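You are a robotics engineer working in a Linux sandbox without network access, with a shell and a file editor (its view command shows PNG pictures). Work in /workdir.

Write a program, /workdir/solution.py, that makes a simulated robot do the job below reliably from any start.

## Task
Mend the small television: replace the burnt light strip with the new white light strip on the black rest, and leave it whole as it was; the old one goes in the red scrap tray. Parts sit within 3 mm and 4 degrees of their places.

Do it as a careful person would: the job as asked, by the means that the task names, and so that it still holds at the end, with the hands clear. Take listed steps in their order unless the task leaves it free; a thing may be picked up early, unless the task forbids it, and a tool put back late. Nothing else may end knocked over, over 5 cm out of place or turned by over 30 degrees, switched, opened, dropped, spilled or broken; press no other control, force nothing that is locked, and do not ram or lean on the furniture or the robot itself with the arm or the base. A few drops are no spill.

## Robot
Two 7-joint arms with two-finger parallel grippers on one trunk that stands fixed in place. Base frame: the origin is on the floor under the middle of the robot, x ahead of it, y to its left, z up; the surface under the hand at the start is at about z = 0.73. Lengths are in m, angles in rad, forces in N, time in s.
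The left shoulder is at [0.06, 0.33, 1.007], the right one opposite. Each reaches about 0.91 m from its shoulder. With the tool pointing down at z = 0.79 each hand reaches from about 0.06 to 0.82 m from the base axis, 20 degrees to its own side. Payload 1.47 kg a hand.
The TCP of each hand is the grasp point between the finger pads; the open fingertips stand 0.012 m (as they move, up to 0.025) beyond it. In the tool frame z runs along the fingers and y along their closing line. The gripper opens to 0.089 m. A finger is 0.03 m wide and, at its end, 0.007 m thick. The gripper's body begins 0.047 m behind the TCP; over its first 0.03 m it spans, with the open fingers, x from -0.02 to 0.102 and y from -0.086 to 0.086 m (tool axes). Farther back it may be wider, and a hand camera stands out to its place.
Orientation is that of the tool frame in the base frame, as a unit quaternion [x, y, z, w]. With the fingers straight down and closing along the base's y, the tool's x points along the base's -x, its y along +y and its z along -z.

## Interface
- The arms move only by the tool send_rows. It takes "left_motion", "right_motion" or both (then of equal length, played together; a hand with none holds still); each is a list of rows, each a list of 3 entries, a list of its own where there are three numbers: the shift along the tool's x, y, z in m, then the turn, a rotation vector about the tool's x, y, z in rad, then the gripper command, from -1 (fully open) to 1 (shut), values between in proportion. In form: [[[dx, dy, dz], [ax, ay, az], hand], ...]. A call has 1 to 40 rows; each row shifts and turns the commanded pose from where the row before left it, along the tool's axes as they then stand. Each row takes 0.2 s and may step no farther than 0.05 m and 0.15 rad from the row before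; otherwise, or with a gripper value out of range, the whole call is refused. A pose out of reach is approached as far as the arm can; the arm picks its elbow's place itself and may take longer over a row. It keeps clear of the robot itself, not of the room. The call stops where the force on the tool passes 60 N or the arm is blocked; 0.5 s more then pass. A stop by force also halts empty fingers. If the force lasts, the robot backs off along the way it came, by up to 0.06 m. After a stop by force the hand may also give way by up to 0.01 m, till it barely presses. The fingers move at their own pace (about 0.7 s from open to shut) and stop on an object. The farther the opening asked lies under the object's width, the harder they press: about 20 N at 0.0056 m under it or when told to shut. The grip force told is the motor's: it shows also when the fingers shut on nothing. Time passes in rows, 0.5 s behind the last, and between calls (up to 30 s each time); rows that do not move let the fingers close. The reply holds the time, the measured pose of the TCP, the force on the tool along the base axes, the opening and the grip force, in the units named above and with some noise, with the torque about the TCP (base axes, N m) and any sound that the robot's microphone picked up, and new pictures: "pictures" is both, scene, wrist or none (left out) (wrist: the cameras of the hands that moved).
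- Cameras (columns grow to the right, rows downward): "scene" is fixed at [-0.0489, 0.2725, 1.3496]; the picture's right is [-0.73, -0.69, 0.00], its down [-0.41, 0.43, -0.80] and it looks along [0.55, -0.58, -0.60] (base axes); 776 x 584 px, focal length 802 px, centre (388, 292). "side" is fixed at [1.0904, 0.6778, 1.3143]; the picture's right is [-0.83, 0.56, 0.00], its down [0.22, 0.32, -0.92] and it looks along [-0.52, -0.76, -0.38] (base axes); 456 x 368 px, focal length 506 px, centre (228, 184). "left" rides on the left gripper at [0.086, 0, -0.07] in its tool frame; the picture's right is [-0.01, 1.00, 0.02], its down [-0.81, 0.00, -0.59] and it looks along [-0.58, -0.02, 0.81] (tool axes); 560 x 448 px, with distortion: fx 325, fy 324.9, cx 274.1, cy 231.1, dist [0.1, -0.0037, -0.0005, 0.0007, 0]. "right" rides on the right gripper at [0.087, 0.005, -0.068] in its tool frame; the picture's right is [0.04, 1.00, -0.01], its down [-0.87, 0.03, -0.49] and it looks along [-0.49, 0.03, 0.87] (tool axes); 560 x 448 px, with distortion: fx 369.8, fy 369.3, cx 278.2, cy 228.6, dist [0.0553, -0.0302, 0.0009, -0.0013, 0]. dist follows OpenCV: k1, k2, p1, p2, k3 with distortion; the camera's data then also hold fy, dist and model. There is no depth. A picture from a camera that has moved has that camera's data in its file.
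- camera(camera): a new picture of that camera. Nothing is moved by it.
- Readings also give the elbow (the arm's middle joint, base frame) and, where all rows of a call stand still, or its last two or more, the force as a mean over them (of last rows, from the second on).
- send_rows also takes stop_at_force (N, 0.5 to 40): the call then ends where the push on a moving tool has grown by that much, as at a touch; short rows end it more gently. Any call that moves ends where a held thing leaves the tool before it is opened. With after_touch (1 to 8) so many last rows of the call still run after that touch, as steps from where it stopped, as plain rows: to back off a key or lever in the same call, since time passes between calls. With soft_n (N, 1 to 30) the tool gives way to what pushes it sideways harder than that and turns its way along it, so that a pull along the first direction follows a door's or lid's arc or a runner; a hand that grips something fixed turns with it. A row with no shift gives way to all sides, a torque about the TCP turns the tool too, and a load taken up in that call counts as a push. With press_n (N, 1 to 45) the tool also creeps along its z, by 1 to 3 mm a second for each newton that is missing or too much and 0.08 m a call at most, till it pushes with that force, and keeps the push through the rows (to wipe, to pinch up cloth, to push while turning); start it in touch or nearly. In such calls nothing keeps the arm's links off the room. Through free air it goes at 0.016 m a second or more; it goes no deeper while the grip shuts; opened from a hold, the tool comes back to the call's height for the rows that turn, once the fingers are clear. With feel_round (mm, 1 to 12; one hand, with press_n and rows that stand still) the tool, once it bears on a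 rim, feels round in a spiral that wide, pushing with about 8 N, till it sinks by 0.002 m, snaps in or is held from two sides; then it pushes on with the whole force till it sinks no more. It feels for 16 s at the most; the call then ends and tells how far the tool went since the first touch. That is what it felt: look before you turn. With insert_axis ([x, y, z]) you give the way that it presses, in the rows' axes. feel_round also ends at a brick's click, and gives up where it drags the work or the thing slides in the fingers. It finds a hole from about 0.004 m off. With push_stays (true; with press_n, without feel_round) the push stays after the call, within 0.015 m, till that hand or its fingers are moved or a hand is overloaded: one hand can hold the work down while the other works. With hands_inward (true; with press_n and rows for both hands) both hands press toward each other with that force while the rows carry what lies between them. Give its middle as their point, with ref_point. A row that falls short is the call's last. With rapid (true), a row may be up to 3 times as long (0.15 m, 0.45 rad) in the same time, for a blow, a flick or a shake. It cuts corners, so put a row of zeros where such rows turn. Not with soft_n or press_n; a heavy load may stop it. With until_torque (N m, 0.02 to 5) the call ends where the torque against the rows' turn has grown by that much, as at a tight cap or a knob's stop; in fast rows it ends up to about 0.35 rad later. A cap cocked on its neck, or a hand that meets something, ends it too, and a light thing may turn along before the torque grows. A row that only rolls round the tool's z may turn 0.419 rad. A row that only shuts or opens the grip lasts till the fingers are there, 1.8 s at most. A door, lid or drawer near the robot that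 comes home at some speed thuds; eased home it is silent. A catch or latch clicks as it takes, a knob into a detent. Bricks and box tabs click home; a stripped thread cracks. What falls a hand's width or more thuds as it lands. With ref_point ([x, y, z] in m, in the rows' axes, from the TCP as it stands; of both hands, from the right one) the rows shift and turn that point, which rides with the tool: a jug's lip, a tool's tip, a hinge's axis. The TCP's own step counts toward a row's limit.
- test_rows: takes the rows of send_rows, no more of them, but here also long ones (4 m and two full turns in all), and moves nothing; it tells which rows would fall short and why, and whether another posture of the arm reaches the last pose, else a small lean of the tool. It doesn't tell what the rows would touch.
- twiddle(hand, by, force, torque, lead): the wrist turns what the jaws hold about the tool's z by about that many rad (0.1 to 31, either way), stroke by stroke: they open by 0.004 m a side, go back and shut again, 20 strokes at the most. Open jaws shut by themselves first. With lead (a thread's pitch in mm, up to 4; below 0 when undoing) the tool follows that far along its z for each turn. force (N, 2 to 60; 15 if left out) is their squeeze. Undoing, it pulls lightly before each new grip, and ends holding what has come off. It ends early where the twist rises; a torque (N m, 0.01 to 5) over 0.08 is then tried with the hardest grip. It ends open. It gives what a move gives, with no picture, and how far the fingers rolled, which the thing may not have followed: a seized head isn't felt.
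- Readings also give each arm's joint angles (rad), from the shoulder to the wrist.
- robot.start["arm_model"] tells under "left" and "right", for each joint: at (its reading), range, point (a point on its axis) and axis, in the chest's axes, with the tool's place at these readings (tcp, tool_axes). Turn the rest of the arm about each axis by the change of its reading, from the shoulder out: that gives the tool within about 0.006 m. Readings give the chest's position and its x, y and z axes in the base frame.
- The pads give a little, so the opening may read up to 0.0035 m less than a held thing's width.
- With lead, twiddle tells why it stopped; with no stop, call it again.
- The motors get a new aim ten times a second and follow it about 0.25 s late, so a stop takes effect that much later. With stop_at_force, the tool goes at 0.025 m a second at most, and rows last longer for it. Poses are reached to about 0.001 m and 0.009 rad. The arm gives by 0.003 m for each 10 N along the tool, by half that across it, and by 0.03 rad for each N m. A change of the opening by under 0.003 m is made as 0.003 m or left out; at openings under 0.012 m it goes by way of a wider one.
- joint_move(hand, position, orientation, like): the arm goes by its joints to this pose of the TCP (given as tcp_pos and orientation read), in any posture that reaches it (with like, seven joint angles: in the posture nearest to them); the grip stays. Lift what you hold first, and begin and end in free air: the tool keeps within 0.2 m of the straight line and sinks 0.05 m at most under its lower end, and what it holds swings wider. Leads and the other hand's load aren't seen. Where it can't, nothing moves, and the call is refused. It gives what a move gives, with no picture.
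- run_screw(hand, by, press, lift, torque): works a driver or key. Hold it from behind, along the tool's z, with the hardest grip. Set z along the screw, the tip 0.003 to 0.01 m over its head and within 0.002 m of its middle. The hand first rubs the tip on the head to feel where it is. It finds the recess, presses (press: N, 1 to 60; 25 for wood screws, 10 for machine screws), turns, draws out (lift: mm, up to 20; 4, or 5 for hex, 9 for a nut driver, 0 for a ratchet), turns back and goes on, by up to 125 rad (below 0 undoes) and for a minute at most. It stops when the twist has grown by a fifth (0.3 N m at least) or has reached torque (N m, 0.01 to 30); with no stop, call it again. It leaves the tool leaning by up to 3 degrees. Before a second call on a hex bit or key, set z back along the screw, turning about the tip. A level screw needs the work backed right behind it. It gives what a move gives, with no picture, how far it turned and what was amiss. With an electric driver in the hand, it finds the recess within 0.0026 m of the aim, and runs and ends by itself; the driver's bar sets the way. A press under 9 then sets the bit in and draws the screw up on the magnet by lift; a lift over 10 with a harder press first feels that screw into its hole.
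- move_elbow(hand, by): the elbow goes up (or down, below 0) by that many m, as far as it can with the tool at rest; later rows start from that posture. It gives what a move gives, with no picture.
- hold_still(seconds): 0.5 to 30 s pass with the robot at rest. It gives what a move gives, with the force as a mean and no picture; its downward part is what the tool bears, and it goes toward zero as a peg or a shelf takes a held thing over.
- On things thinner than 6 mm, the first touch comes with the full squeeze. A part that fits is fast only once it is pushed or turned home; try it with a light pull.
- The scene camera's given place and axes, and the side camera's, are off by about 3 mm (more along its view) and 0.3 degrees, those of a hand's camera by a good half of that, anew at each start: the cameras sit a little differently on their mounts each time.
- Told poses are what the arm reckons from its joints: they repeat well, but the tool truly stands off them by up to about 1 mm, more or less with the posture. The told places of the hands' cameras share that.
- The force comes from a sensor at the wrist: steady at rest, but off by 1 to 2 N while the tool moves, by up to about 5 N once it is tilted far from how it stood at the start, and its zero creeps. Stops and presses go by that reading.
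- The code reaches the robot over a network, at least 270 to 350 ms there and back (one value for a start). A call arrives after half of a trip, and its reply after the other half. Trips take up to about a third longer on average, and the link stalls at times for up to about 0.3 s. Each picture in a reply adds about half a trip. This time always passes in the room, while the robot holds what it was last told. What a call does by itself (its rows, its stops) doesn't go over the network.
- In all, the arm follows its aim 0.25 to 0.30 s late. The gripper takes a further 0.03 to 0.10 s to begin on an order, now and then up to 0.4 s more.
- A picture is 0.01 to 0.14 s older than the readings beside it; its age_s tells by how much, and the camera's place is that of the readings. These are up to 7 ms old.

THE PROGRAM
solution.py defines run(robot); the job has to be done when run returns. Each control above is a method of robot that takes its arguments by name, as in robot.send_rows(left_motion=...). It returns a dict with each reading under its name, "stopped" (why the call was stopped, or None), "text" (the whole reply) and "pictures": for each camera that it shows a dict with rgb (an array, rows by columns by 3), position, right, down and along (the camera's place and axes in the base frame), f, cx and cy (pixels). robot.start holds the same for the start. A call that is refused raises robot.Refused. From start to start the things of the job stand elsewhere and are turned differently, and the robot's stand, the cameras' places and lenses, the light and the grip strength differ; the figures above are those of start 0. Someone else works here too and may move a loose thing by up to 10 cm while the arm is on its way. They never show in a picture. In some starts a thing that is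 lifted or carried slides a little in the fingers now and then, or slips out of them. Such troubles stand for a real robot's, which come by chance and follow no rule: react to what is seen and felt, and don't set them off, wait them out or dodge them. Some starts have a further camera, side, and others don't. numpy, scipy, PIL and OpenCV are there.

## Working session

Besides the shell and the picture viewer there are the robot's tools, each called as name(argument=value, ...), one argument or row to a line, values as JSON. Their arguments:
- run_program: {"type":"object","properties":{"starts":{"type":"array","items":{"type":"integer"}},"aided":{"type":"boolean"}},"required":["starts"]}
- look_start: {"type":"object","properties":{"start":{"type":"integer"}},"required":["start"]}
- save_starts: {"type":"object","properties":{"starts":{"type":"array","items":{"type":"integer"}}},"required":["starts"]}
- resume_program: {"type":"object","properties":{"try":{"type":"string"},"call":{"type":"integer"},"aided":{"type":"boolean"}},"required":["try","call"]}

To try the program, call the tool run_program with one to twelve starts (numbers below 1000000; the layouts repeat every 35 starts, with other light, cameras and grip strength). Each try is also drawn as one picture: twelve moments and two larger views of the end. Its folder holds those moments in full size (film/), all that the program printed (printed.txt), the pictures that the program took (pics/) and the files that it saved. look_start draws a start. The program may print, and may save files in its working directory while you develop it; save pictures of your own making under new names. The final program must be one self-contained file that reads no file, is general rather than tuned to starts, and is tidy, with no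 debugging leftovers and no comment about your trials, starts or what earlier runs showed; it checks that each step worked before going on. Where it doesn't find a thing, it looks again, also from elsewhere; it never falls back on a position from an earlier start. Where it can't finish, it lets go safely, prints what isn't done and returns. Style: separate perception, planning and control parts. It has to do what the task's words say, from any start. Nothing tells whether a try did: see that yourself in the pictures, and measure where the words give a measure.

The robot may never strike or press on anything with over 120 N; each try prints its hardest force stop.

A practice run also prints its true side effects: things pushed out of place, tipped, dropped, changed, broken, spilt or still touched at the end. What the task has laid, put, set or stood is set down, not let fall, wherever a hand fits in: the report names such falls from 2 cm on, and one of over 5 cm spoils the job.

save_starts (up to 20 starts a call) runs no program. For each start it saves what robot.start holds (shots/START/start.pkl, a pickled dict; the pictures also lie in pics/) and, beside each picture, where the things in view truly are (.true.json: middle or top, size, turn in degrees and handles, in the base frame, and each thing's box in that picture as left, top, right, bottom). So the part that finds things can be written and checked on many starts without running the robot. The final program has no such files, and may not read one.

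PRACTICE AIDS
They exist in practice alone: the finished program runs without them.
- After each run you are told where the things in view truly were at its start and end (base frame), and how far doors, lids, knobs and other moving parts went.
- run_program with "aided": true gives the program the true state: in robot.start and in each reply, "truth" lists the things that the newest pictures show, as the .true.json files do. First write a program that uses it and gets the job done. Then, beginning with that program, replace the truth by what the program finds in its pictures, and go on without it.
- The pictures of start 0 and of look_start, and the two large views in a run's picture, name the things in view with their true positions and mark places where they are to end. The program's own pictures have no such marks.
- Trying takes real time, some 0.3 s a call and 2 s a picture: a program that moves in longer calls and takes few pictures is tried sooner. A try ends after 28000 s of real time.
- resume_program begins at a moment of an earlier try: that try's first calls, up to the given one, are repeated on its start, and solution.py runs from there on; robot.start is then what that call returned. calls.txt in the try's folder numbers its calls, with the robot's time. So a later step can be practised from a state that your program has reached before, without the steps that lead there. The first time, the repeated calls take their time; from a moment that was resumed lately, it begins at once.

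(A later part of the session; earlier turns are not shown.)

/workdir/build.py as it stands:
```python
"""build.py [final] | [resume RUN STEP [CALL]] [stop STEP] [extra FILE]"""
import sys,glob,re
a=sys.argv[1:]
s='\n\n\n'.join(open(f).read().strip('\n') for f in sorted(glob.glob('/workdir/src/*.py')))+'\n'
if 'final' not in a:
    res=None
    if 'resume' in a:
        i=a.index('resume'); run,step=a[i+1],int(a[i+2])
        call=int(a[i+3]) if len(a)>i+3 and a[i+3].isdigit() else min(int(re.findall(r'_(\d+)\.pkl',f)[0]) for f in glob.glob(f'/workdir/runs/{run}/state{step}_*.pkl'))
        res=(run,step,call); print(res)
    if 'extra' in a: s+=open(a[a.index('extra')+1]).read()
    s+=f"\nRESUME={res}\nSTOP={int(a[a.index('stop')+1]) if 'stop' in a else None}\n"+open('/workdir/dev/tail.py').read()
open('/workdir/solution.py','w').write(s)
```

```bash
cd /workdir && cat src/40_planning.py
```

```text
# =============================================================================
# Planning
# =============================================================================

YAWS = np.radians(np.arange(0, 360, 22.5))
TRAVEL_HEIGHT = 0.12     # of an empty hand above the table
CARRY_CLEARANCE = 0.01   # of a carried part above what it passes
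HOVER = 0.06             # of a hand above its grip, for a last look
WRIST = -0.247 * Z       # in the tool frame
ARM_GAP = 0.015          # between the balls that cover the two arms
NOTHING = np.zeros((0, 4))
STATION_RINGS = (0.22, 0.22), (0.3, 0.34), (0.38, 0.18), (0.48, 0.36), (0.55, 0.2)    # reach and height


def cheapest(options, further_cost):
    """Of (cost, option) pairs, the option with the least cost plus further cost; None if all are infinite."""
    best, least = None, np.inf
    for cost, option in sorted(options, key=lambda pair: pair[0]):
        if cost >= least:
            break
        total = cost + further_cost(option)
        if total < least:
            best, least = option, total
    return best


def gap_between(balls, others):
    return (cdist(balls[:, :3], others[:, :3]) - balls[:, 3:] - others[:, 3]).min(initial=np.inf)


def overlap(corners, others):
    """Whether two convex bodies overlap as seen from above."""
    outlines = (cv2.convexHull(np.float32(1000 * points[:, :2])) for points in (corners, others))
    return cv2.intersectConvexConvex(*outlines)[0] > 0


class Arm:
    """One arm's kinematics. Postures are kept inside the joints' ranges, with the elbow up."""
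    RANGE = np.array([(-2.3, 2.3), (-1.5, 1.9), (-1, 1), (0.55, 3.1), (-1.9, 1.9), (-0.45, 2.55), (-2.75, 2.75)])
    USED_JOINTS = [0, 1, 3, 4, 5, 6]

    def __init__(self, start, hand):
        model = start["arm_model"][hand]
        chest = pose_of(np.transpose(start["chest axes"]), start["chest position"])
        self.told_joints = np.array(model["at"])
        self.points, self.axes = apply(chest, model["point"]), unit(np.array(model["axis"]) @ chest[:3, :3].T)
        self.told_tool = chest @ pose_of(Rotation.from_matrix(np.transpose(model["tool_axes"])).as_matrix(), model["tcp"])
        self.shoulder, self.side = self.points[0], SIDE[hand]

    def chain(self, joints):
        """The tool's pose, and a point and the direction of each joint's axis."""
        moved, points, axes = np.eye(4), [], []
        for point, axis, angle in zip(self.points, self.axes, joints - self.told_joints):
            points.append(apply(moved, point))
            axes.append(moved[:3, :3] @ axis)
            rotation = cv2.Rodrigues(axis * angle)[0]
            moved = moved @ pose_of(rotation, point - rotation @ point)
        return moved @ self.told_tool, np.array(points), np.array(axes)

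    def leeway(self, joints):
        return min(np.min(joints - self.RANGE[:, 0]), np.min(self.RANGE[:, 1] - joints))

    def posture(self, tool):
        """Joint angles that reach this pose, or None."""
        wrist = apply(tool, WRIST) - self.shoulder
        if np.linalg.norm(wrist) > 0.72:
            return None
        bearing, sign = np.arctan2(wrist[1], wrist[0]), np.sign(self.axes[0, 2])
        roll = (bearing - yaw_of(tool)) % (2 * np.pi) - np.pi
        joints = np.array([sign * bearing, 0.4, 0, 1.8, 0, 1.0, sign * roll])
        for _ in range(18):
            reached, points, axes = self.chain(joints)
            error = np.append(tool[:3, 3] - reached[:3, 3], 0.3 * rotation_vector(tool @ inverse(reached)))
            if np.linalg.norm(error) < 2e-4:
                joints = (joints + np.pi) % (2 * np.pi) - np.pi
                return joints if self.leeway(joints) > 0 else None
            jacobian = np.hstack([np.cross(axes, reached[:3, 3] - points), 0.3 * axes])[self.USED_JOINTS]
            step = np.linalg.solve(jacobian @ jacobian.T + 1e-5 * np.eye(6), jacobian @ error)
            joints[self.USED_JOINTS] += step * min(1, 0.5 / np.abs(step).max())
        return None

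    def skeleton(self, joints):
        """Points along the middle of the links, which bulge outward at the elbow and before the wrist."""
        tool, points, axes = self.chain(joints)
        wrist, (elbow_out, back, wrist_out) = points[5], self.side * axes[3:6]
        return np.array([points[0], points[2], points[3] + 0.07 * elbow_out, wrist + 0.3 * back, wrist + 0.17 * back,
                         wrist + 0.03 * back + 0.07 * wrist_out, wrist - 0.025 * wrist_out,
                         apply(tool, WRIST), apply(tool, -0.17 * Z)])

    def balls(self, joints, opening):
        """Rows of x, y, z and radius that cover the hand and the links."""
        skeleton = self.skeleton(joints)
        links = np.vstack([np.linspace(start, end, 2 + int(np.linalg.norm(end - start) / 0.05))
                           for start, end in zip(skeleton, skeleton[1:])])
        hand = apply(self.chain(joints)[0], hand_points(round(opening, 3), 0.03))
        return np.vstack([np.insert(hand, 3, 0.012, axis=1), np.insert(links, 3, 0.06, axis=1)])


def open_width(part):
    """How far the fingers open to go round a part."""
    return round(part.grip_width + (0.022 if isinstance(part, Panel) else 0.014), 3)


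def pinch(part, spot, yaw, lean, rise):
    """Fingers round a spot of a part, down to its height. Leaning ones take it nearer to their lower corner,
    where their end has risen by `rise`."""
    inset = np.clip(rise / max(abs(np.sin(lean)), 1e-9), 0.005, FINGER_HALF_WIDTH)
    contact = shift(np.sign(lean) * (inset - FINGER_HALF_WIDTH), 0, tip_length(part.grip_width))
    return shift(*spot) @ raised(downward(yaw, lean), inset * abs(np.sin(lean))) @ inverse(contact)


def grips(part):
    """Ways to hold a part, as (cost, the tool's pose in the part's frame)."""
    if isinstance(part, Panel):    # by the middle of a long side of its frame
        for side, yaw, lean, y in itertools.product((-1, 1), (-np.pi / 2, np.pi / 2), (0, -0.12, 0.12), (0, -0.02, 0.02)):
            spot = side * (part.half[0] - part.rim / 2), y, 0.0015 - part.depth
            yield 0.3 * (side > 0) + 4 * abs(lean) + 30 * abs(y), pinch(part, spot, yaw, lean, 1)
        return
    gap, rise = (0.0012, 0.0012) if isinstance(part, Strip) else (0.0035, 0.002)    # a strip by its middle lens
    for yaw, lean in itertools.product(YAWS, np.radians([0, 8, -8, 16, -16, 24, -24, 32, 40])):
        yield abs(lean) + 0.3 * abs(np.cos(yaw)), pinch(part, gap * Z, yaw, lean, rise)


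def pries(screen, case):
    """Ways to pry the screen off, as (cost, grip, prop, the propped wall's normal) in the screen's frame.

    One hand grips the frame in a near corner. The other, shut and slanting, presses its fingertips against
    the case's wall just below, so that their friction holds the case down.
    """
    fingertips = box_corners((-FINGER_HALF_WIDTH, FINGER_HALF_WIDTH), (-0.007, 0.007), (tip_length(0.0),))
    for corner, axis, lean, roll, swing, slant in itertools.product(
            (-X - Y, -X + Y), (X, Y), (0, -0.12, -0.24), (-1, 1), np.linspace(-0.75, 0.75, 7), (0.87, 0.75)):
        outward = corner * axis
        yaw = np.arctan2(outward[1], outward[0])
        spot = corner * np.append(screen.half - screen.rim / 2, 0) - outward * (screen.rim / 2 + FINGER_HALF_WIDTH + 0.003)
        grip = pinch(screen, spot + (0.0015 - screen.depth) * Z, yaw, lean, 1)
        slanted = turn(Z, yaw + swing) @ turn(Y, slant) @ downward(roll * np.pi / 2)
        tips = apply(slanted, fingertips)
        foremost = tips[tips @ outward < np.min(tips @ outward) + 1e-4].mean(0)
        contact = corner * np.append(case.half, 0) - 0.014 * (corner - outward) + (screen.bottom - 0.006) * Z
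        cost = 0.05 * abs(outward[0]) - lean + 0.25 * abs(swing) - 0.5 * slant
        yield cost, grip, shift(*contact - foremost) @ slanted, outward


def approach_to(prop, outward):
    """Where the propping hand waits, and from where it feels for the wall."""
    return shift(*0.1 * outward + 0.08 * Z) @ prop, shift(*0.008 * outward) @ prop


@dataclass
class Route:
    """Straight up to `leave`, by the joints through the (pose, posture) stations, and straight on to the target."""
    leave: np.ndarray
    stations: list
    swept: np.ndarray


class Planner:
    """Chooses poses and paths. `state` tells the hands' joints, poses and openings and is only read."""

    def __init__(self, start, state):
        self.state, self.bench = state, None
        self.arms = {hand: Arm(start, hand) for hand in HANDS}
        self.cameras = {hand: View(start["pictures"][hand]) for hand in HANDS}
        self.known_open = np.vstack([self.body(hand)[:, :2] for hand in HANDS])
        self.bounds = self.wall = self.stations = None

    def use(self, bench):
        """The hands keep over the mat and where the robot has been; the links keep off the wall at the mat's end."""
        self.bench = bench
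        i, j = np.nonzero(bench.bare_mat)
        mat = np.vstack([np.column_stack([bench.grid.xs[i], bench.grid.ys[j]]), bench.case.corners(margin=0.03)[:, :2]])
        hull = ConvexHull(np.vstack([self.known_open, mat]))
        self.known_open, self.bounds = hull.points[hull.vertices], hull.equations
        yaw = np.radians((cv2.minAreaRect(np.float32(1000 * mat))[2] + 45) % 90 - 45)
        to_wall = np.array([np.sin(yaw), -np.cos(yaw)])
        self.wall = to_wall, max(np.max(mat @ to_wall) + 0.035, self.arms["right"].shoulder[:2] @ to_wall + 0.071)
        self.stations = {hand: list(self.spread_stations(hand, yaw)) for hand in HANDS}

    def spread_stations(self, hand, ahead):
        """(pose, posture) pairs well above the table, from the outside inward, to wait at or to pass through."""
        for bearing, (reach, height), roll in itertools.product(
                ahead + np.radians(np.arange(75, -46, -15)) * SIDE[hand], STATION_RINGS, (1, 2, 3)):
            tool = (level((*self.arms[hand].shoulder[:2], self.bench.table + height), bearing)
                    @ shift(reach) @ downward(roll * np.pi / 2))
            posture = self.posture(hand, tool) if tool[0, 3] > 0.2 and self.has_room(tool, FULL_OPENING, 0.02) else None
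            if posture is not None:
                yield tool, posture

    def out_of_bounds(self, points):
        return np.max(points[:, :2] @ self.bounds[:, :2].T + self.bounds[:, 2])

    def wall_gap(self, hand, joints):
        to_wall, limit = self.wall
        return limit - np.max(self.arms[hand].skeleton(joints)[:, :2] @ to_wall)

    def posture(self, hand, tool):
        """Joint angles that reach this pose with room to spare, or None."""
        joints = self.arms[hand].posture(tool)
        fine = joints is not None and self.arms[hand].leeway(joints) > 0.12 and self.wall_gap(hand, joints) > 0
        return joints if fine else None

    def body(self, hand):
        return self.arms[hand].balls(self.state.joints(hand), self.state.opening(hand))

    def bodies_at(self, hand, tools, opening):
        arm = self.arms[hand]
        postures = [arm.posture(tool) for tool in tools]
        return np.vstack([arm.balls(self.state.joints(hand) if joints is None else joints, opening) for joints in postures])

    def effort(self, hand, *tools):
        """A small cost for going to these poses in turn; infinite if one is out of reach."""
        joints, cost = self.state.joints(hand), 0.0
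        for index, tool in enumerate(tools):
            posture = self.posture(hand, tool)
            if posture is None or (index and abs(posture[6] - joints[6]) > 2.5):
                return np.inf
            joints, cost = posture, cost + 0.015 * np.abs(posture - joints).sum()
        return cost

    def free_stations(self, hand, swept):
        """(gap, pose, posture) of the stations at which an arm is clear of the room that the other one sweeps."""
        for tool, posture in self.stations[hand]:
            gap = gap_between(self.arms[hand].balls(posture, self.state.opening(hand)), swept)
            if gap > 2 * ARM_GAP:
                yield gap, tool, posture

    def crowding(self, hand, room):
        """A cost if the other arm has to leave this room; infinite if it has nowhere to go."""
        if gap_between(room, self.body(OTHER[hand])) > 2 * ARM_GAP:
            return 0.0
        return next((cost for spare, cost in ((0.08, 0.05), (0.02, 0.3))
                     if any(self.free_stations(OTHER[hand], room + (0, 0, 0, spare)))), np.inf)

    def has_room(self, tool, opening, margin, ignoring=()):
        """Whether a hand stays off the table, the parts, the walls and the leaflet that leans behind the set."""
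        points = apply(tool, hand_points(round(opening, 3), 0.006 if margin < 0.005 else 0.015))
        case, heights = self.bench.case, points[:, 2] - self.bench.table
        behind = apply(inverse(case.pose), points)[:, 0] - case.half[0]
        if heights.min() < margin or np.any(behind > 0.7 * heights) or self.out_of_bounds(points) > 0.08:
            return False
        for part in self.bench.placed_parts():
            if part not in ignoring:
                local = apply(inverse(part.pose), points[heights < 0.12 + margin])
                blocks = (grown(block, margin).T for block in part.blocks())
                if any(np.all((local > low) & (local < high), 1).any() for low, high in blocks):
                    return False
        return True

    def swing_room(self, hand, postures, opening, obstacle):
        """Balls that cover an arm as it swings through these postures; None if it would meet something.
        An arm that is already near the wall or the obstacle only mustn't get nearer."""
        arm = self.arms[hand]
        swept = [arm.balls(postures[0], opening)]
        least_wall_gap = min(-0.008, self.wall_gap(hand, postures[0]) - 0.002)
        least_gap = min(ARM_GAP, gap_between(swept[0], obstacle) - 0.003)
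        for first, last in zip(postures, postures[1:]):
            for joints in np.linspace(first, last, 3 + int(np.abs(last - first).max() / 0.2))[:0:-1]:
                swept.append(arm.balls(joints, opening))
                if (gap_between(swept[-1], obstacle) < least_gap or self.wall_gap(hand, joints) < least_wall_gap
                        or not self.has_room(arm.chain(joints)[0], opening, 0.02)):
                    return None
        return np.vstack(swept[1:])

    def route(self, hand, target, opening, obstacle=NOTHING, detours=True):
        """An empty hand's way to a pose: straight, else in one swing above the parts, else in two. None if blocked."""
        start, opening = self.state.tool(hand), round(opening, 3)
        arrived = self.bodies_at(hand, [target], opening)
        if gap_between(arrived, obstacle) < ARM_GAP:
            return None
        if self.effort(hand, target) < 0.04:
            line = steps_between(start, target, 9)
            swept = self.bodies_at(hand, line[1::2], opening)
            if (self.effort(hand, *line[1::2]) < np.inf and all(self.has_room(tool, opening, 0.005) for tool in line)
                    and gap_between(swept, obstacle) > ARM_GAP):
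                return Route(start, [], swept)
        leave, arm = self.aloft(start, opening), self.arms[hand]
        first, last = arm.posture(leave), arm.posture(self.aloft(target, opening))
        if last is None:
            return None
        if first is None or difference(start, leave)[0] < 0.005:
            first = self.state.joints(hand)
        for vias in itertools.chain([[]], self.detours(hand, first, last) if detours else []):
            swept = self.swing_room(hand, [first, *vias, last], opening, obstacle)
            if swept is not None:
                stations = [(arm.chain(joints)[0], joints) for joints in (*vias, last)]
                return Route(leave, stations, np.vstack([swept, arrived]))
        return None

    def aloft(self, tool, opening):
        lowest = apply(tool, hand_points(round(opening, 3), 0.03))[:, 2].min()
        return raised(tool, max(0, self.bench.table + TRAVEL_HEIGHT - lowest))

    def detours(self, hand, first, last):
        """Lists of postures to pass through, the shortest first: a station, or the arm drawn aside, up or in."""
        options = [[posture] for _, posture in self.stations[hand]]
        for aside, (shoulder, elbow) in itertools.product((0, -0.3, 0.3, -0.6, 0.6), ((0, 0), (-0.3, 0), (-0.45, 0.45), (0, -0.3))):
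            drawn = np.array([aside, shoulder, 0, elbow, 0, -shoulder - elbow, 0])
            options += [[first + drawn], [last + drawn], [first + drawn, last + drawn]]
        yield from sorted((vias for vias in options if min(map(self.arms[hand].leeway, vias)) > 0),
                          key=lambda vias: np.linalg.norm(np.diff([first, *vias, last], axis=0), axis=1).sum())

    def waiting_pose(self, hand, swept):
        """Where a hand can wait while the other arm sweeps this room."""
        opening, other = self.state.opening(hand), self.body(OTHER[hand])
        options = [(0.015 * np.abs(posture - self.state.joints(hand)).sum() - min(gap, 0.1), tool)
                   for gap, tool, posture in self.free_stations(hand, swept)]
        for detours in (False, True):
            for _, tool in sorted(options, key=lambda option: option[0])[:8 if detours else None]:
                if self.route(hand, tool, opening, other, detours):
                    return tool
        return None

    def viewpoint(self, hands, points, obstacle=NOTHING, unlike=()):
        """A hand, and its pose, whose camera takes in the points from nearby and from other sides than `unlike`."""
        middle, options = points.mean(0), []
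        for hand, yaw, lean in itertools.product(hands, YAWS, (0, 0.35, -0.25, -0.5, 0.7, 1.0)):
            mount = self.state.mounts[hand]
            camera = downward(yaw, lean) @ mount
            sight = camera[:3, :3] @ unit(np.array([0, -0.12, 1]))    # a little away from the fingers
            repeat = sum(max(0, sight @ unit(middle - eye) - 0.8) for eye in unlike)
            cameras = ((away, pose_of(camera[:3, :3], middle - away * sight)) for away in np.arange(0.17, 0.65, 0.025))
            framing = (pair for pair in cameras if self.cameras[hand].frames(points, pair[1]))
            options += [(away + 0.4 * (1 + sight[2]) + 2 * repeat, (hand, camera @ inverse(mount)))
                        for away, camera in itertools.islice(framing, 0, 12, 2)]

        def further_cost(option):
            hand, tool = option
            effort, opening = self.effort(hand, tool), self.state.opening(hand)
            if effort == np.inf or not self.has_room(tool, opening, 0.025) or self.posture(hand, self.aloft(tool, opening)) is None:
                return np.inf
            body = self.bodies_at(hand, [tool], opening)
            return effort + 2 * self.crowding(hand, body) if gap_between(body, obstacle) > 2 * ARM_GAP else np.inf
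        return cheapest(options, further_cost)

    def sidestep(self, hand, points):
        """A pose, turned as the hand is now but well away, from which its camera still takes in the points."""
        def further_cost(tool):
            fine = self.cameras[hand].frames(points, tool @ self.state.mounts[hand]) and self.has_room(tool, FULL_OPENING, 0.04)
            if not fine:
                return np.inf
            return self.effort(hand, tool) + 0.2 * self.crowding(hand, self.bodies_at(hand, [tool], FULL_OPENING))
        directions = unit(box_corners(*[(-1, 0, 1)] * 3))
        return cheapest([(-length, shift(*length * direction) @ self.state.tool(hand))
                         for length in (0.18, 0.14, 0.1) for direction in directions if direction.any()], further_cost)

    def grip_effort(self, hand, part, grip, places):
        """The cost of holding a part by this grip where it is and at the other places."""
        poses, opening = (part.pose, *places), open_width(part)
        effort = self.effort(hand, *(tool for pose in poses for tool in (self.aloft(pose @ grip, opening), pose @ grip)))
        if effort == np.inf or not all(self.has_room(pose @ grip, opening, 0.001, [part]) for pose in poses):
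            return np.inf
        return effort + self.crowding(hand, np.vstack([self.carry_room(hand, part, grip, [pose]) for pose in poses]))

    def grip(self, part, *places, hands=HANDS):
        """The hand and the grip with which to bring a part to these places, or None."""
        options = [(cost, (hand, grip)) for cost, grip in grips(part) for hand in hands]
        return cheapest(options, lambda option: self.grip_effort(option[0], part, option[1], places))

    def fingertip_on(self, part, spot):
        """A hand, and its pose in the part's frame, that puts its shut fingertips on a spot; or None."""
        options = [(abs(lean), (hand, shift(*spot) @ downward(yaw, lean) @ shift(z=-tip_length(0.0))))
                   for hand, yaw, lean in itertools.product(HANDS, YAWS, (0, 0.2, -0.2, 0.4))]

        def further_cost(option):
            hand, tool = option[0], part.pose @ option[1]
            effort = self.effort(hand, self.aloft(tool, 0.0), tool)
            fine = effort < np.inf and self.has_room(tool, 0.0, 0.005, [part])
            return effort + self.crowding(hand, self.bodies_at(hand, [tool], 0.0)) if fine else np.inf
        return cheapest(options, further_cost)

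    def pry(self):
        """The pulling hand, its grip, the other hand's prop and the propped wall's normal; or None."""
        screen = self.bench.screen

        def further_cost(option):
            hand, grip, prop, outward = option
            waiting, near = (screen.pose @ pose for pose in approach_to(prop, outward))
            effort = self.effort(OTHER[hand], self.aloft(waiting, 0.0), waiting, near)
            if effort == np.inf or not all(self.has_room(tool, 0.0, 0.001) for tool in (waiting, raised(near, -0.008))):
                return np.inf
            puller = self.bodies_at(hand, [screen.pose @ grip], open_width(screen))
            gaps = [gap_between(puller, self.bodies_at(OTHER[hand], [tool], 0.0)) for tool in (waiting, near)]
            fine = gaps[0] > 2 * ARM_GAP and gaps[1] > -0.015    # the hands' balls are generous
            return effort + self.grip_effort(hand, screen, grip, []) if fine else np.inf
        return cheapest([(cost, (hand, *way)) for cost, *way in pries(screen, self.bench.case) for hand in HANDS], further_cost)

    def parking_places(self, part):
        """(cost, pose) of the places on the bare mat where a panel fits."""
        bench, places = self.bench, []
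        free = bench.bare.copy()
        for other in bench.placed_parts():
            if other is not part:
                cells = np.column_stack(bench.grid.cells(other.corners(margin=0.01))[::-1])
                cv2.fillConvexPoly(free, cv2.convexHull(cells.astype(np.int32)), 0)
        room = cv2.distanceTransform(free, cv2.DIST_L2, 3) * bench.grid.cell
        footprint = box_surface((*part.box()[:2], (0, 0)), 0.015)
        for x, y, yaw in itertools.product(np.arange(-0.2, 0.11, 0.02), np.arange(-0.5, 0.51, 0.02), np.linspace(-1.5, 1.5, 13)):
            pose = bench.on_table(part, bench.case.pose @ level((x, y, 0), yaw))
            cells = bench.grid.cells(apply(pose, footprint))
            clearance, on_mat = room[cells].min(), bench.bare_mat[cells].mean()
            if clearance > 0.005:
                places.append((np.hypot(x, y) + 0.1 * abs(yaw) - 5 * min(clearance, 0.04) - on_mat, pose))
        return places

    def parking(self, part):
        """The hand, the grip and the place with which to lay a panel aside, or None. The diffuser may go onto the screen."""
        bench, places = self.bench, self.parking_places(part)
        if part is bench.diffuser:
            places.append((-2.0, raised(bench.on_table(bench.screen, bench.screen.pose), -part.bottom)))
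        holds = [(cost, hand, grip) for hand, (cost, grip) in itertools.product(HANDS, grips(part))
                 if self.grip_effort(hand, part, grip, []) < np.inf]
        options = [(cost + place_cost, (hand, grip, place)) for place_cost, place in places for cost, hand, grip in holds]
        return cheapest(options, lambda option: 0.3 * self.grip_effort(option[0], part, option[1], option[2:]))

    def carry_path(self, part, goal):
        """A held part's poses on a way that skims what lies below and ends just above the goal."""
        case, (length, angle) = self.bench.case, difference(part.pose, goal)
        poses = steps_between(part.pose, goal, int(max(length / 0.025, angle / 0.1)) + 1)
        back = case.pose[:3, 0]    # no corner may swing out toward the leaflet
        reaches = np.array([np.max(part.corners(pose) @ back) for pose in poses])
        excess = np.maximum(reaches - np.linspace(reaches[0], reaches[-1], len(poses)), 0)
        poses = [shift(*-amount * back) @ pose for pose, amount in zip(poses, excess)]
        others = [other.corners() for other in self.bench.placed_parts() if other is not part]
        tops = np.array([max([self.bench.table + 0.012] + [corners[:, 2].max() for corners in others
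                                                           if overlap(part.corners(pose, 0.03), corners)])
                         for pose in poses])
        tops = np.minimum(np.maximum.accumulate(tops), np.maximum.accumulate(tops[::-1])[::-1])
        if isinstance(part, Post) and case.covers(part.corners()):    # it only has to clear the pins and the lenses
            tops[:] = case.pose[2, 3] - case.depth + 0.005
        return [raised(pose, top + CARRY_CLEARANCE - part.corners(pose)[:, 2].min()) for pose, top in zip(poses, tops)]

    def carry_room(self, hand, part, grip, path):
        """Balls that cover the arm and its load along a path."""
        stations = path[::3] + path[-1:]
        load = np.vstack([apply(pose, box_surface(part.box(), 0.04)) for pose in stations])
        arm = self.bodies_at(hand, [pose @ grip for pose in stations + [raised(path[-1], HOVER)]], open_width(part))
        return np.vstack([arm, np.insert(load, 3, 0.02, axis=1)])
```

```bash
cd /workdir && cat src/50_control.py && python build.py
```

```text
# =============================================================================
# Control
# =============================================================================

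class Hands:
    """Moves, grips and pictures. Rows count from the commanded pose, so that pose is kept track of as `aims`.

    Each move returns whether it was stopped.
    """
    MOST_ROWS = 40

    def __init__(self, robot):
        self.robot, self.readings = robot, dict(robot.start)
        self.aims = {hand: self.tool(hand) for hand in HANDS}
        self.asked_openings = dict.fromkeys(HANDS, FULL_OPENING)
        self.zero_forces, self.sounds = {hand: np.zeros(3) for hand in HANDS}, ""
        pictures = robot.start["pictures"]
        self.mounts = {hand: inverse(self.tool(hand)) @ View(pictures[hand]).camera for hand in HANDS}
        self.mount_errors = {hand: measure_mount_error([pictures[hand]], [self.tool(hand)])[0] for hand in HANDS}

    def tool(self, hand):
        rotation = Rotation.from_quat(self.readings[f"{hand}_orientation"]).as_matrix()
        return pose_of(rotation, self.readings[f"{hand}_tcp_pos"])

    def joints(self, hand):
        return np.array(self.readings[f"{hand}_joint angles"])

    def opening(self, hand):
        return float(np.clip(self.readings[f"{hand}_gripper_width"], 0, FULL_OPENING))

    def force(self, hand):
        """The force on a hand, counted from the last `tare`."""
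        return self.readings.get(f"{hand}_mean force", self.readings[f"{hand}_ft_force"]) - self.zero_forces[hand]

    def load(self, hand):
        return -self.force(hand)[2]

    def tare(self, hand):
        self.zero_forces[hand] += self.force(hand)

    def heard(self):
        """The sounds since this was last asked."""
        sounds, self.sounds = self.sounds, ""
        return sounds

    def look(self, camera):
        reply = self.robot.camera(camera=camera)
        self.sounds += str(reply.get("heard", ""))
        picture = reply["pictures"][camera]
        if camera not in HANDS:
            return View(picture)
        tool = View(picture).camera @ inverse(self.mounts[camera])
        return View(picture, tool, self.opening(camera), self.mount_errors[camera])

    def move(self, hand, *poses, step=0.035, **options):
        """Go through the poses in straight lines, `step` m a row at the most."""
        path = [self.aims[hand]]
        for pose in poses:
            length, angle = difference(path[-1], pose)
            path += steps_between(path[-1], pose, int(max(length / step, angle / 0.12)) + 1)[1:]
        stopped = self._send({hand: path}, **options) or difference(path[-1], self.tool(hand))[0] > 0.005
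        # The joints' play scatters the readings round the aim, so a free hand's aim follows them only by half.
        self.aims[hand] = between(path[-1], self.tool(hand), 1.0 if stopped else 0.5)
        return stopped

    def touch(self, hand, pose, force=4.0, step=0.0015):
        """Creep toward a pose until something resists with this force."""
        start = self.aims[hand]
        stopped = self.move(hand, pose, step=step, stop_at_force=force)
        if stopped:
            way, gone = pose[:3, 3] - start[:3, 3], self.tool(hand)[:3, 3] - start[:3, 3]
            self.aims[hand] = between(start, pose, gone @ way / (way @ way))
        return stopped

    def strain(self, ways, rows=2):
        """Lead the aims of hands that are held back by what they touch through poses, and let the forces settle."""
        paths = {hand: [self.aims[hand]] for hand in ways}
        for hand, poses in ways.items():
            for pose in poses:
                paths[hand] += steps_between(paths[hand][-1], pose, rows)[1:]
        stopped = self._send({hand: path + path[-1:] * 3 for hand, path in paths.items()})
        self.aims.update({hand: self.tool(hand) if stopped else path[-1] for hand, path in paths.items()})
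        return stopped

    def swing(self, hand, pose, posture):
        """Go to a pose by the joints, or else in a straight line."""
        try:
            reply = self.robot.joint_move(hand=hand, position=pose[:3, 3].tolist(), like=posture.tolist(),
                                          orientation=Rotation.from_matrix(pose[:3, :3]).as_quat().tolist())
        except self.robot.Refused:
            return self.move(hand, pose)
        stopped = self._note(reply)
        self.aims[hand] = self.tool(hand) if stopped else pose
        return stopped

    def set_opening(self, hand, opening):
        if abs(opening - self.asked_openings[hand]) > 0.002:
            self.asked_openings[hand] = opening
            self._send({hand: [self.aims[hand]] * 3})

    def _rows(self, hand, path):
        command = float(np.clip(1 - 2 * self.asked_openings[hand] / FULL_OPENING, -1, 1))
        changes = (inverse(before) @ after for before, after in zip(path, path[1:]))
        return [[change[:3, 3].round(7).tolist(), rotation_vector(change).round(7).tolist(), command] for change in changes]

    def _send(self, paths, **options):
        for first in range(0, max(map(len, paths.values())) - 1, self.MOST_ROWS):
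            motions = {f"{hand}_motion": self._rows(hand, path[first:first + self.MOST_ROWS + 1])
                       for hand, path in paths.items()}
            if self._note(self.robot.send_rows(**motions, **options)):
                return True
        return False

    def _note(self, reply):
        self.readings = {key: value for key, value in self.readings.items() if "mean force" not in key}
        self.readings.update(reply)
        self.sounds += str(reply.get("heard", ""))
        return bool(reply["stopped"])
```

run_program(
  starts=[5,6,8,9,10,11,12,13,14,15,16,17],
  aided=true,
)

```text
start 5: the program ran to its end; ended at 415 s after 204 calls; force stops 0; side effects: none; picture: runs/037_start5/film.png
truly, at the start (base frame, m): small television case middle [0.576, -0.046, 0.745], turned -103.0 degrees; white light strip middle [0.402, 0.085, 0.742], turned -121.0 degrees; silver-framed screen middle [0.576, -0.046, 0.774], turned -103.0 degrees; scrap top [0.338, -0.249, 0.73], turned -102.0 degrees; black rest middle [0.399, 0.061, 0.732], turned -106.0 degrees; red scrap tray middle [0.338, -0.249, 0.737], turned -102.0 degrees; backlight leaflet middle [0.822, -0.012, 0.85], turned -99.0 degrees
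truly, at the end (base frame, m): small television case middle [0.574, -0.046, 0.745], turned -103.0 degrees; white light strip middle [0.613, -0.054, 0.743], turned -103.0 degrees; silver-framed screen middle [0.574, -0.046, 0.774], turned -103.0 degrees; burnt light strip middle [0.339, -0.249, 0.735], turned -101.0 degrees; scrap top [0.338, -0.249, 0.73], turned -102.0 degrees; red valve middle [0.709, 0.429, 0.762], turned -127.0 degrees; black metal valve middle [0.782, 0.469, 0.766], turned -60.0 degrees; tall glass valve middle [0.833, 0.398, 0.785], turned -130.0 degrees; gold valve middle [0.747, 0.55, 0.762], turned -118.0 degrees; white cartridge fuse middle [0.844, 0.458, 0.745], turned -100.0 degrees; red scrap tray middle [0.338, -0.249, 0.737], turned -102.0 degrees; black rest middle [0.399, 0.061, 0.732], turned -106.0 degrees
END call 204 t415 cpu 34

start 6: the program ran to its end; ended at 540 s after 243 calls; force stops 0; side effects: none; picture: runs/037_start6/film.png
truly, at the start (base frame, m): small television case middle [0.487, 0.049, 0.742], turned -89.0 degrees; white light strip middle [0.334, 0.058, 0.738], turned -94.0 degrees; silver-framed screen middle [0.487, 0.049, 0.77], turned -89.0 degrees; scrap top [0.323, -0.28, 0.726], turned -101.0 degrees; black rest middle [0.334, 0.058, 0.728], turned -94.0 degrees; red scrap tray middle [0.323, -0.28, 0.733], turned -101.0 degrees; backlight leaflet middle [0.707, -0.035, 0.849], turned -86.0 degrees
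truly, at the end (base frame, m): small television case middle [0.488, 0.051, 0.742], turned -90.0 degrees; white light strip middle [0.449, 0.05, 0.739], turned -90.0 degrees; silver-framed screen middle [0.488, 0.051, 0.77], turned -90.0 degrees; burnt light strip middle [0.323, -0.279, 0.731], turned -101.0 degrees; scrap top [0.323, -0.28, 0.726], turned -101.0 degrees; backlight leaflet middle [0.707, -0.035, 0.849], turned -86.0 degrees; red scrap tray middle [0.323, -0.28, 0.733], turned -101.0 degrees
END call 243 t539 cpu 52

start 8: the program ran to its end; ended at 486 s after 250 calls; force stops 0; side effects: none; picture: runs/037_start8/film.png
truly, at the start (base frame, m): small television case middle [0.584, 0.114, 0.752], turned -73.0 degrees; white light strip middle [0.383, 0.106, 0.75], turned 95.0 degrees; silver-framed screen middle [0.584, 0.114, 0.778], turned -73.0 degrees; scrap top [0.455, -0.116, 0.738], turned -73.0 degrees; red scrap tray middle [0.455, -0.116, 0.745], turned -73.0 degrees; black rest middle [0.384, 0.116, 0.74], turned -87.0 degrees
truly, at the end (base frame, m): small television case middle [0.584, 0.114, 0.752], turned -73.0 degrees; white light strip middle [0.55, 0.104, 0.75], turned 107.0 degrees; silver-framed screen middle [0.584, 0.114, 0.778], turned -73.0 degrees; burnt light strip middle [0.456, -0.117, 0.743], turned -73.0 degrees; scrap top [0.456, -0.117, 0.738], turned -73.0 degrees; red scrap tray middle [0.456, -0.117, 0.745], turned -73.0 degrees; black rest middle [0.384, 0.116, 0.74], turned -87.0 degrees
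Couldn't put back the screen: the screen doesn't lie in its seat.
END call 250 t486 cpu 33

start 9: the program ran to its end; ended at 416 s after 207 calls; force stops 0; side effects: none; picture: runs/037_start9/film.png
truly, at the start (base frame, m): small television case middle [0.713, 0.171, 0.756], turned -72.0 degrees; white light strip middle [0.523, 0.205, 0.753], turned 99.0 degrees; silver-framed screen middle [0.713, 0.171, 0.785], turned -72.0 degrees; scrap top [0.577, -0.16, 0.74], turned -76.0 degrees; black rest middle [0.525, 0.188, 0.742], turned -84.0 degrees; red scrap tray middle [0.577, -0.16, 0.748], turned -76.0 degrees
truly, at the end (base frame, m): small television case middle [0.713, 0.171, 0.756], turned -72.0 degrees; white light strip middle [0.751, 0.184, 0.754], turned 108.0 degrees; silver-framed screen middle [0.713, 0.171, 0.785], turned -72.0 degrees; burnt light strip middle [0.578, -0.16, 0.745], turned -76.0 degrees; scrap top [0.577, -0.16, 0.74], turned -76.0 degrees; red scrap tray middle [0.577, -0.16, 0.748], turned -76.0 degrees; black rest middle [0.525, 0.188, 0.742], turned -84.0 degrees; backlight leaflet middle [0.984, 0.137, 0.864], turned -75.0 degrees
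END call 207 t416 cpu 28

start 10: the program ran to its end; ended at 444 s after 221 calls; force stops 0; side effects: none; picture: runs/037_start10/film.png
truly, at the start (base frame, m): small television case middle [0.658, -0.046, 0.742], turned -93.0 degrees; white light strip middle [0.463, 0.118, 0.739], turned 95.0 degrees; silver-framed screen middle [0.658, -0.046, 0.77], turned -93.0 degrees; scrap top [0.478, -0.214, 0.726], turned -85.0 degrees; red scrap tray middle [0.478, -0.214, 0.733], turned -85.0 degrees; black rest middle [0.466, 0.134, 0.728], turned -93.0 degrees
truly, at the end (base frame, m): small television case middle [0.657, -0.046, 0.742], turned -93.0 degrees; white light strip middle [0.698, -0.047, 0.739], turned 87.0 degrees; silver-framed screen middle [0.657, -0.046, 0.77], turned -93.0 degrees; burnt light strip middle [0.479, -0.215, 0.731], turned -85.0 degrees; scrap top [0.478, -0.214, 0.726], turned -85.0 degrees; red scrap tray middle [0.478, -0.214, 0.733], turned -85.0 degrees; black rest middle [0.466, 0.134, 0.728], turned -93.0 degrees
END call 221 t444 cpu 31

start 11: the program ran to its end; ended at 139 s after 41 calls; force stops 0; side effects: none; picture: runs/037_start11/film.png
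truly, at the start (base frame, m): small television case middle [0.625, 0.103, 0.755], turned -93.0 degrees; white light strip middle [0.443, 0.159, 0.754], turned -73.0 degrees; silver-framed screen middle [0.625, 0.103, 0.782], turned -93.0 degrees; scrap top [0.46, -0.185, 0.74], turned -87.0 degrees; red scrap tray middle [0.46, -0.185, 0.747], turned -87.0 degrees; black rest middle [0.443, 0.159, 0.743], turned -73.0 degrees
truly, at the end (base frame, m): small television case middle [0.624, 0.106, 0.755], turned -93.0 degrees; white light strip middle [0.443, 0.159, 0.754], turned -73.0 degrees; silver-framed screen middle [0.624, 0.105, 0.783], turned -93.0 degrees; scrap top [0.46, -0.185, 0.74], turned -87.0 degrees; red scrap tray middle [0.46, -0.185, 0.747], turned -87.0 degrees; black rest middle [0.443, 0.159, 0.743], turned -73.0 degrees
Couldn't take off the screen: the right hand can't make way.
Couldn't take off the screen: the right hand can't make way.
Couldn't take off the screen: the right hand can't make way.
Couldn't take off the screen: the right hand can't make way.
Couldn't take off the screen: the right hand can't make way.
Not done: take off the screen; take off the diffuser; tell which strip is burnt; pull the first post; pull the second post; put the burnt strip in the scrap tray; fit the new strip; press on the first post; press on the second post; put back the diffuser; put back the screen; click the screen home
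END call 41 t139 cpu 64

start 12: the program ran to its end; ended at 195 s after 89 calls; force stops 0; side effects: none; picture: runs/037_start12/film.png
truly, at the start (base frame, m): small television case middle [0.722, 0.12, 0.741], turned -85.0 degrees; white light strip middle [0.545, 0.137, 0.736], turned -90.0 degrees; silver-framed screen middle [0.722, 0.12, 0.771], turned -85.0 degrees; scrap top [0.581, -0.178, 0.725], turned -77.0 degrees; red scrap tray middle [0.581, -0.178, 0.733], turned -77.0 degrees; black rest middle [0.562, 0.118, 0.728], turned -81.0 degrees
truly, at the end (base frame, m): small television case middle [0.717, 0.123, 0.741], turned -85.0 degrees; white light strip middle [0.545, 0.137, 0.736], turned -90.0 degrees; white diffuser panel middle [0.711, 0.164, 0.769], turned -84.0 degrees; silver-framed screen middle [0.696, 0.44, 0.766], turned -85.0 degrees; scrap top [0.581, -0.178, 0.725], turned -77.0 degrees; red scrap tray middle [0.581, -0.178, 0.733], turned -77.0 degrees; black rest middle [0.562, 0.118, 0.728], turned -81.0 degrees
Couldn't take off the screen: the screen was stopped on its way.
Couldn't take off the screen: the screen was stopped on its way.
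Couldn't take off the screen: the screen was stopped on its way.
Couldn't take off the screen: something lies where the screen is to go.
Couldn't take off the screen: the screen was stopped on its way.
Not done: take off the screen; take off the diffuser; tell which strip is burnt; pull the first post; pull the second post; put the burnt strip in the scrap tray; fit the new strip; press on the first post; press on the second post; put back the diffuser; put back the screen; click the screen home
END call 89 t195 cpu 36

start 13: the program ran to its end; ended at 482 s after 240 calls; force stops 0; side effects: none; picture: runs/037_start13/film.png
truly, at the start (base frame, m): small television case middle [0.523, 0.181, 0.754], turned -80.0 degrees; white light strip middle [0.353, 0.158, 0.747], turned -83.0 degrees; silver-framed screen middle [0.523, 0.181, 0.782], turned -80.0 degrees; scrap top [0.463, -0.139, 0.739], turned -90.0 degrees; black rest middle [0.37, 0.158, 0.74], turned -91.0 degrees; red scrap tray middle [0.463, -0.139, 0.746], turned -90.0 degrees; backlight leaflet middle [0.824, 0.21, 0.863], turned -57.0 degrees
truly, at the end (base frame, m): small television case middle [0.523, 0.179, 0.754], turned -80.0 degrees; white light strip middle [0.561, 0.185, 0.752], turned -80.0 degrees; silver-framed screen middle [0.523, 0.179, 0.782], turned -80.0 degrees; burnt light strip middle [0.464, -0.139, 0.743], turned -90.0 degrees; scrap top [0.463, -0.139, 0.739], turned -90.0 degrees; backlight leaflet middle [0.824, 0.21, 0.863], turned -57.0 degrees; black rest middle [0.371, 0.158, 0.74], turned -91.0 degrees; red scrap tray middle [0.463, -0.139, 0.746], turned -90.0 degrees
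END call 240 t482 cpu 47

start 14: the program ran to its end; ended at 410 s after 208 calls; force stops 0; side effects: none; picture: runs/037_start14/film.png
truly, at the start (base frame, m): small television case middle [0.739, -0.148, 0.749], turned -98.0 degrees; white light strip middle [0.55, -0.094, 0.747], turned -111.0 degrees; silver-framed screen middle [0.739, -0.148, 0.776], turned -98.0 degrees; scrap top [0.501, -0.401, 0.734], turned -96.0 degrees; red scrap tray middle [0.501, -0.401, 0.741], turned -96.0 degrees; black rest middle [0.559, -0.086, 0.736], turned -95.0 degrees
truly, at the end (base frame, m): small television case middle [0.738, -0.147, 0.749], turned -98.0 degrees; white light strip middle [0.702, -0.142, 0.747], turned -98.0 degrees; silver-framed screen middle [0.738, -0.147, 0.776], turned -98.0 degrees; burnt light strip middle [0.502, -0.402, 0.739], turned -96.0 degrees; scrap top [0.502, -0.402, 0.734], turned -96.0 degrees; black rest middle [0.559, -0.086, 0.736], turned -95.0 degrees; red scrap tray middle [0.502, -0.402, 0.741], turned -96.0 degrees; backlight leaflet middle [0.966, -0.244, 0.86], turned -90.0 degrees
END call 208 t410 cpu 25

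start 15: the program ran to its end; ended at 533 s after 257 calls; force stops 0; side effects: none; picture: runs/037_start15/film.png
truly, at the start (base frame, m): small television case middle [0.706, 0.135, 0.749], turned -58.0 degrees; white light strip middle [0.528, 0.066, 0.747], turned 128.0 degrees; silver-framed screen middle [0.706, 0.135, 0.775], turned -58.0 degrees; scrap top [0.677, -0.186, 0.734], turned -54.0 degrees; black rest middle [0.522, 0.088, 0.737], turned -55.0 degrees; red scrap tray middle [0.677, -0.186, 0.741], turned -54.0 degrees; red valve middle [0.545, 0.617, 0.772], turned -79.0 degrees
truly, at the end (base frame, m): small television case middle [0.698, 0.145, 0.749], turned -57.0 degrees; white light strip middle [0.728, 0.165, 0.747], turned -57.0 degrees; white light strip middle [0.667, 0.125, 0.747], turned 123.0 degrees; white diffuser panel middle [0.58, 0.408, 0.767], turned -56.0 degrees; silver-framed screen middle [0.578, 0.408, 0.744], turned -58.0 degrees; blue support post middle [0.705, 0.201, 0.753], turned -57.0 degrees; blue support post middle [0.753, 0.129, 0.753], turned -57.0 degrees; blue support post middle [0.644, 0.161, 0.754], turned -56.0 degrees; blue support post middle [0.692, 0.088, 0.752], turned -58.0 degrees; burnt light strip middle [0.678, -0.187, 0.739], turned -54.0 degrees; scrap top [0.677, -0.186, 0.734], turned -54.0 degrees; red scrap tray middle [0.677, -0.186, 0.741], turned -54.0 degrees; black rest middle [0.522, 0.088, 0.737], turned -55.0 degrees; red valve middle [0.545, 0.617, 0.772], turned -79.0 degrees; tall glass valve middle [0.598, 0.649, 0.789], turned -89.0 degrees; black metal valve middle [0.514, 0.668, 0.77], turned -19.0 degrees
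Couldn't put back the diffuser: the diffuser doesn't show where it should be.
Couldn't put back the diffuser: the diffuser doesn't show where it should be.
Couldn't put back the diffuser: the diffuser doesn't show where it should be.
Couldn't put back the diffuser: the diffuser doesn't show where it should be.
Couldn't put back the diffuser: the diffuser doesn't show where it should be.
Not done: put back the diffuser; put back the screen; click the screen home
END call 257 t533 cpu 38

start 16: the program ran to its end; ended at 482 s after 229 calls; force stops 0; side effects: none; picture: runs/037_start16/film.png
truly, at the start (base frame, m): small television case middle [0.628, -0.162, 0.743], turned -108.0 degrees; white light strip middle [0.423, -0.071, 0.737], turned 82.0 degrees; silver-framed screen middle [0.628, -0.162, 0.771], turned -108.0 degrees; scrap top [0.372, -0.337, 0.728], turned -102.0 degrees; red scrap tray middle [0.372, -0.337, 0.735], turned -102.0 degrees; black rest middle [0.441, -0.075, 0.73], turned -87.0 degrees
truly, at the end (base frame, m): small television case middle [0.628, -0.16, 0.743], turned -109.0 degrees; white light strip middle [0.664, -0.172, 0.741], turned 71.0 degrees; white diffuser panel middle [0.628, -0.16, 0.766], turned -109.0 degrees; silver-framed screen middle [0.628, -0.16, 0.771], turned -109.0 degrees; burnt light strip middle [0.372, -0.339, 0.733], turned -102.0 degrees; scrap top [0.372, -0.337, 0.728], turned -102.0 degrees; red valve middle [0.85, 0.292, 0.765], turned -123.0 degrees; black rest middle [0.441, -0.075, 0.73], turned -87.0 degrees; red scrap tray middle [0.372, -0.337, 0.735], turned -102.0 degrees
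END call 229 t482 cpu 36

start 17: the program ran to its end; ended at 446 s after 218 calls; force stops 0; side effects: none; picture: runs/037_start17/film.png
truly, at the start (base frame, m): small television case middle [0.692, -0.104, 0.758], turned -98.0 degrees; white light strip middle [0.522, 0.042, 0.753], turned 71.0 degrees; silver-framed screen middle [0.692, -0.104, 0.785], turned -98.0 degrees; scrap top [0.477, -0.319, 0.743], turned -98.0 degrees; black rest middle [0.533, 0.019, 0.745], turned -98.0 degrees; red scrap tray middle [0.477, -0.319, 0.75], turned -98.0 degrees
truly, at the end (base frame, m): small television case middle [0.697, -0.106, 0.758], turned -98.0 degrees; white light strip middle [0.736, -0.111, 0.755], turned 82.0 degrees; silver-framed screen middle [0.697, -0.106, 0.785], turned -99.0 degrees; burnt light strip middle [0.477, -0.318, 0.747], turned -98.0 degrees; scrap top [0.477, -0.319, 0.743], turned -98.0 degrees; black rest middle [0.533, 0.019, 0.745], turned -98.0 degrees; backlight leaflet middle [0.934, -0.17, 0.865], turned -86.0 degrees; red scrap tray middle [0.477, -0.319, 0.75], turned -98.0 degrees
END call 218 t446 cpu 28
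```

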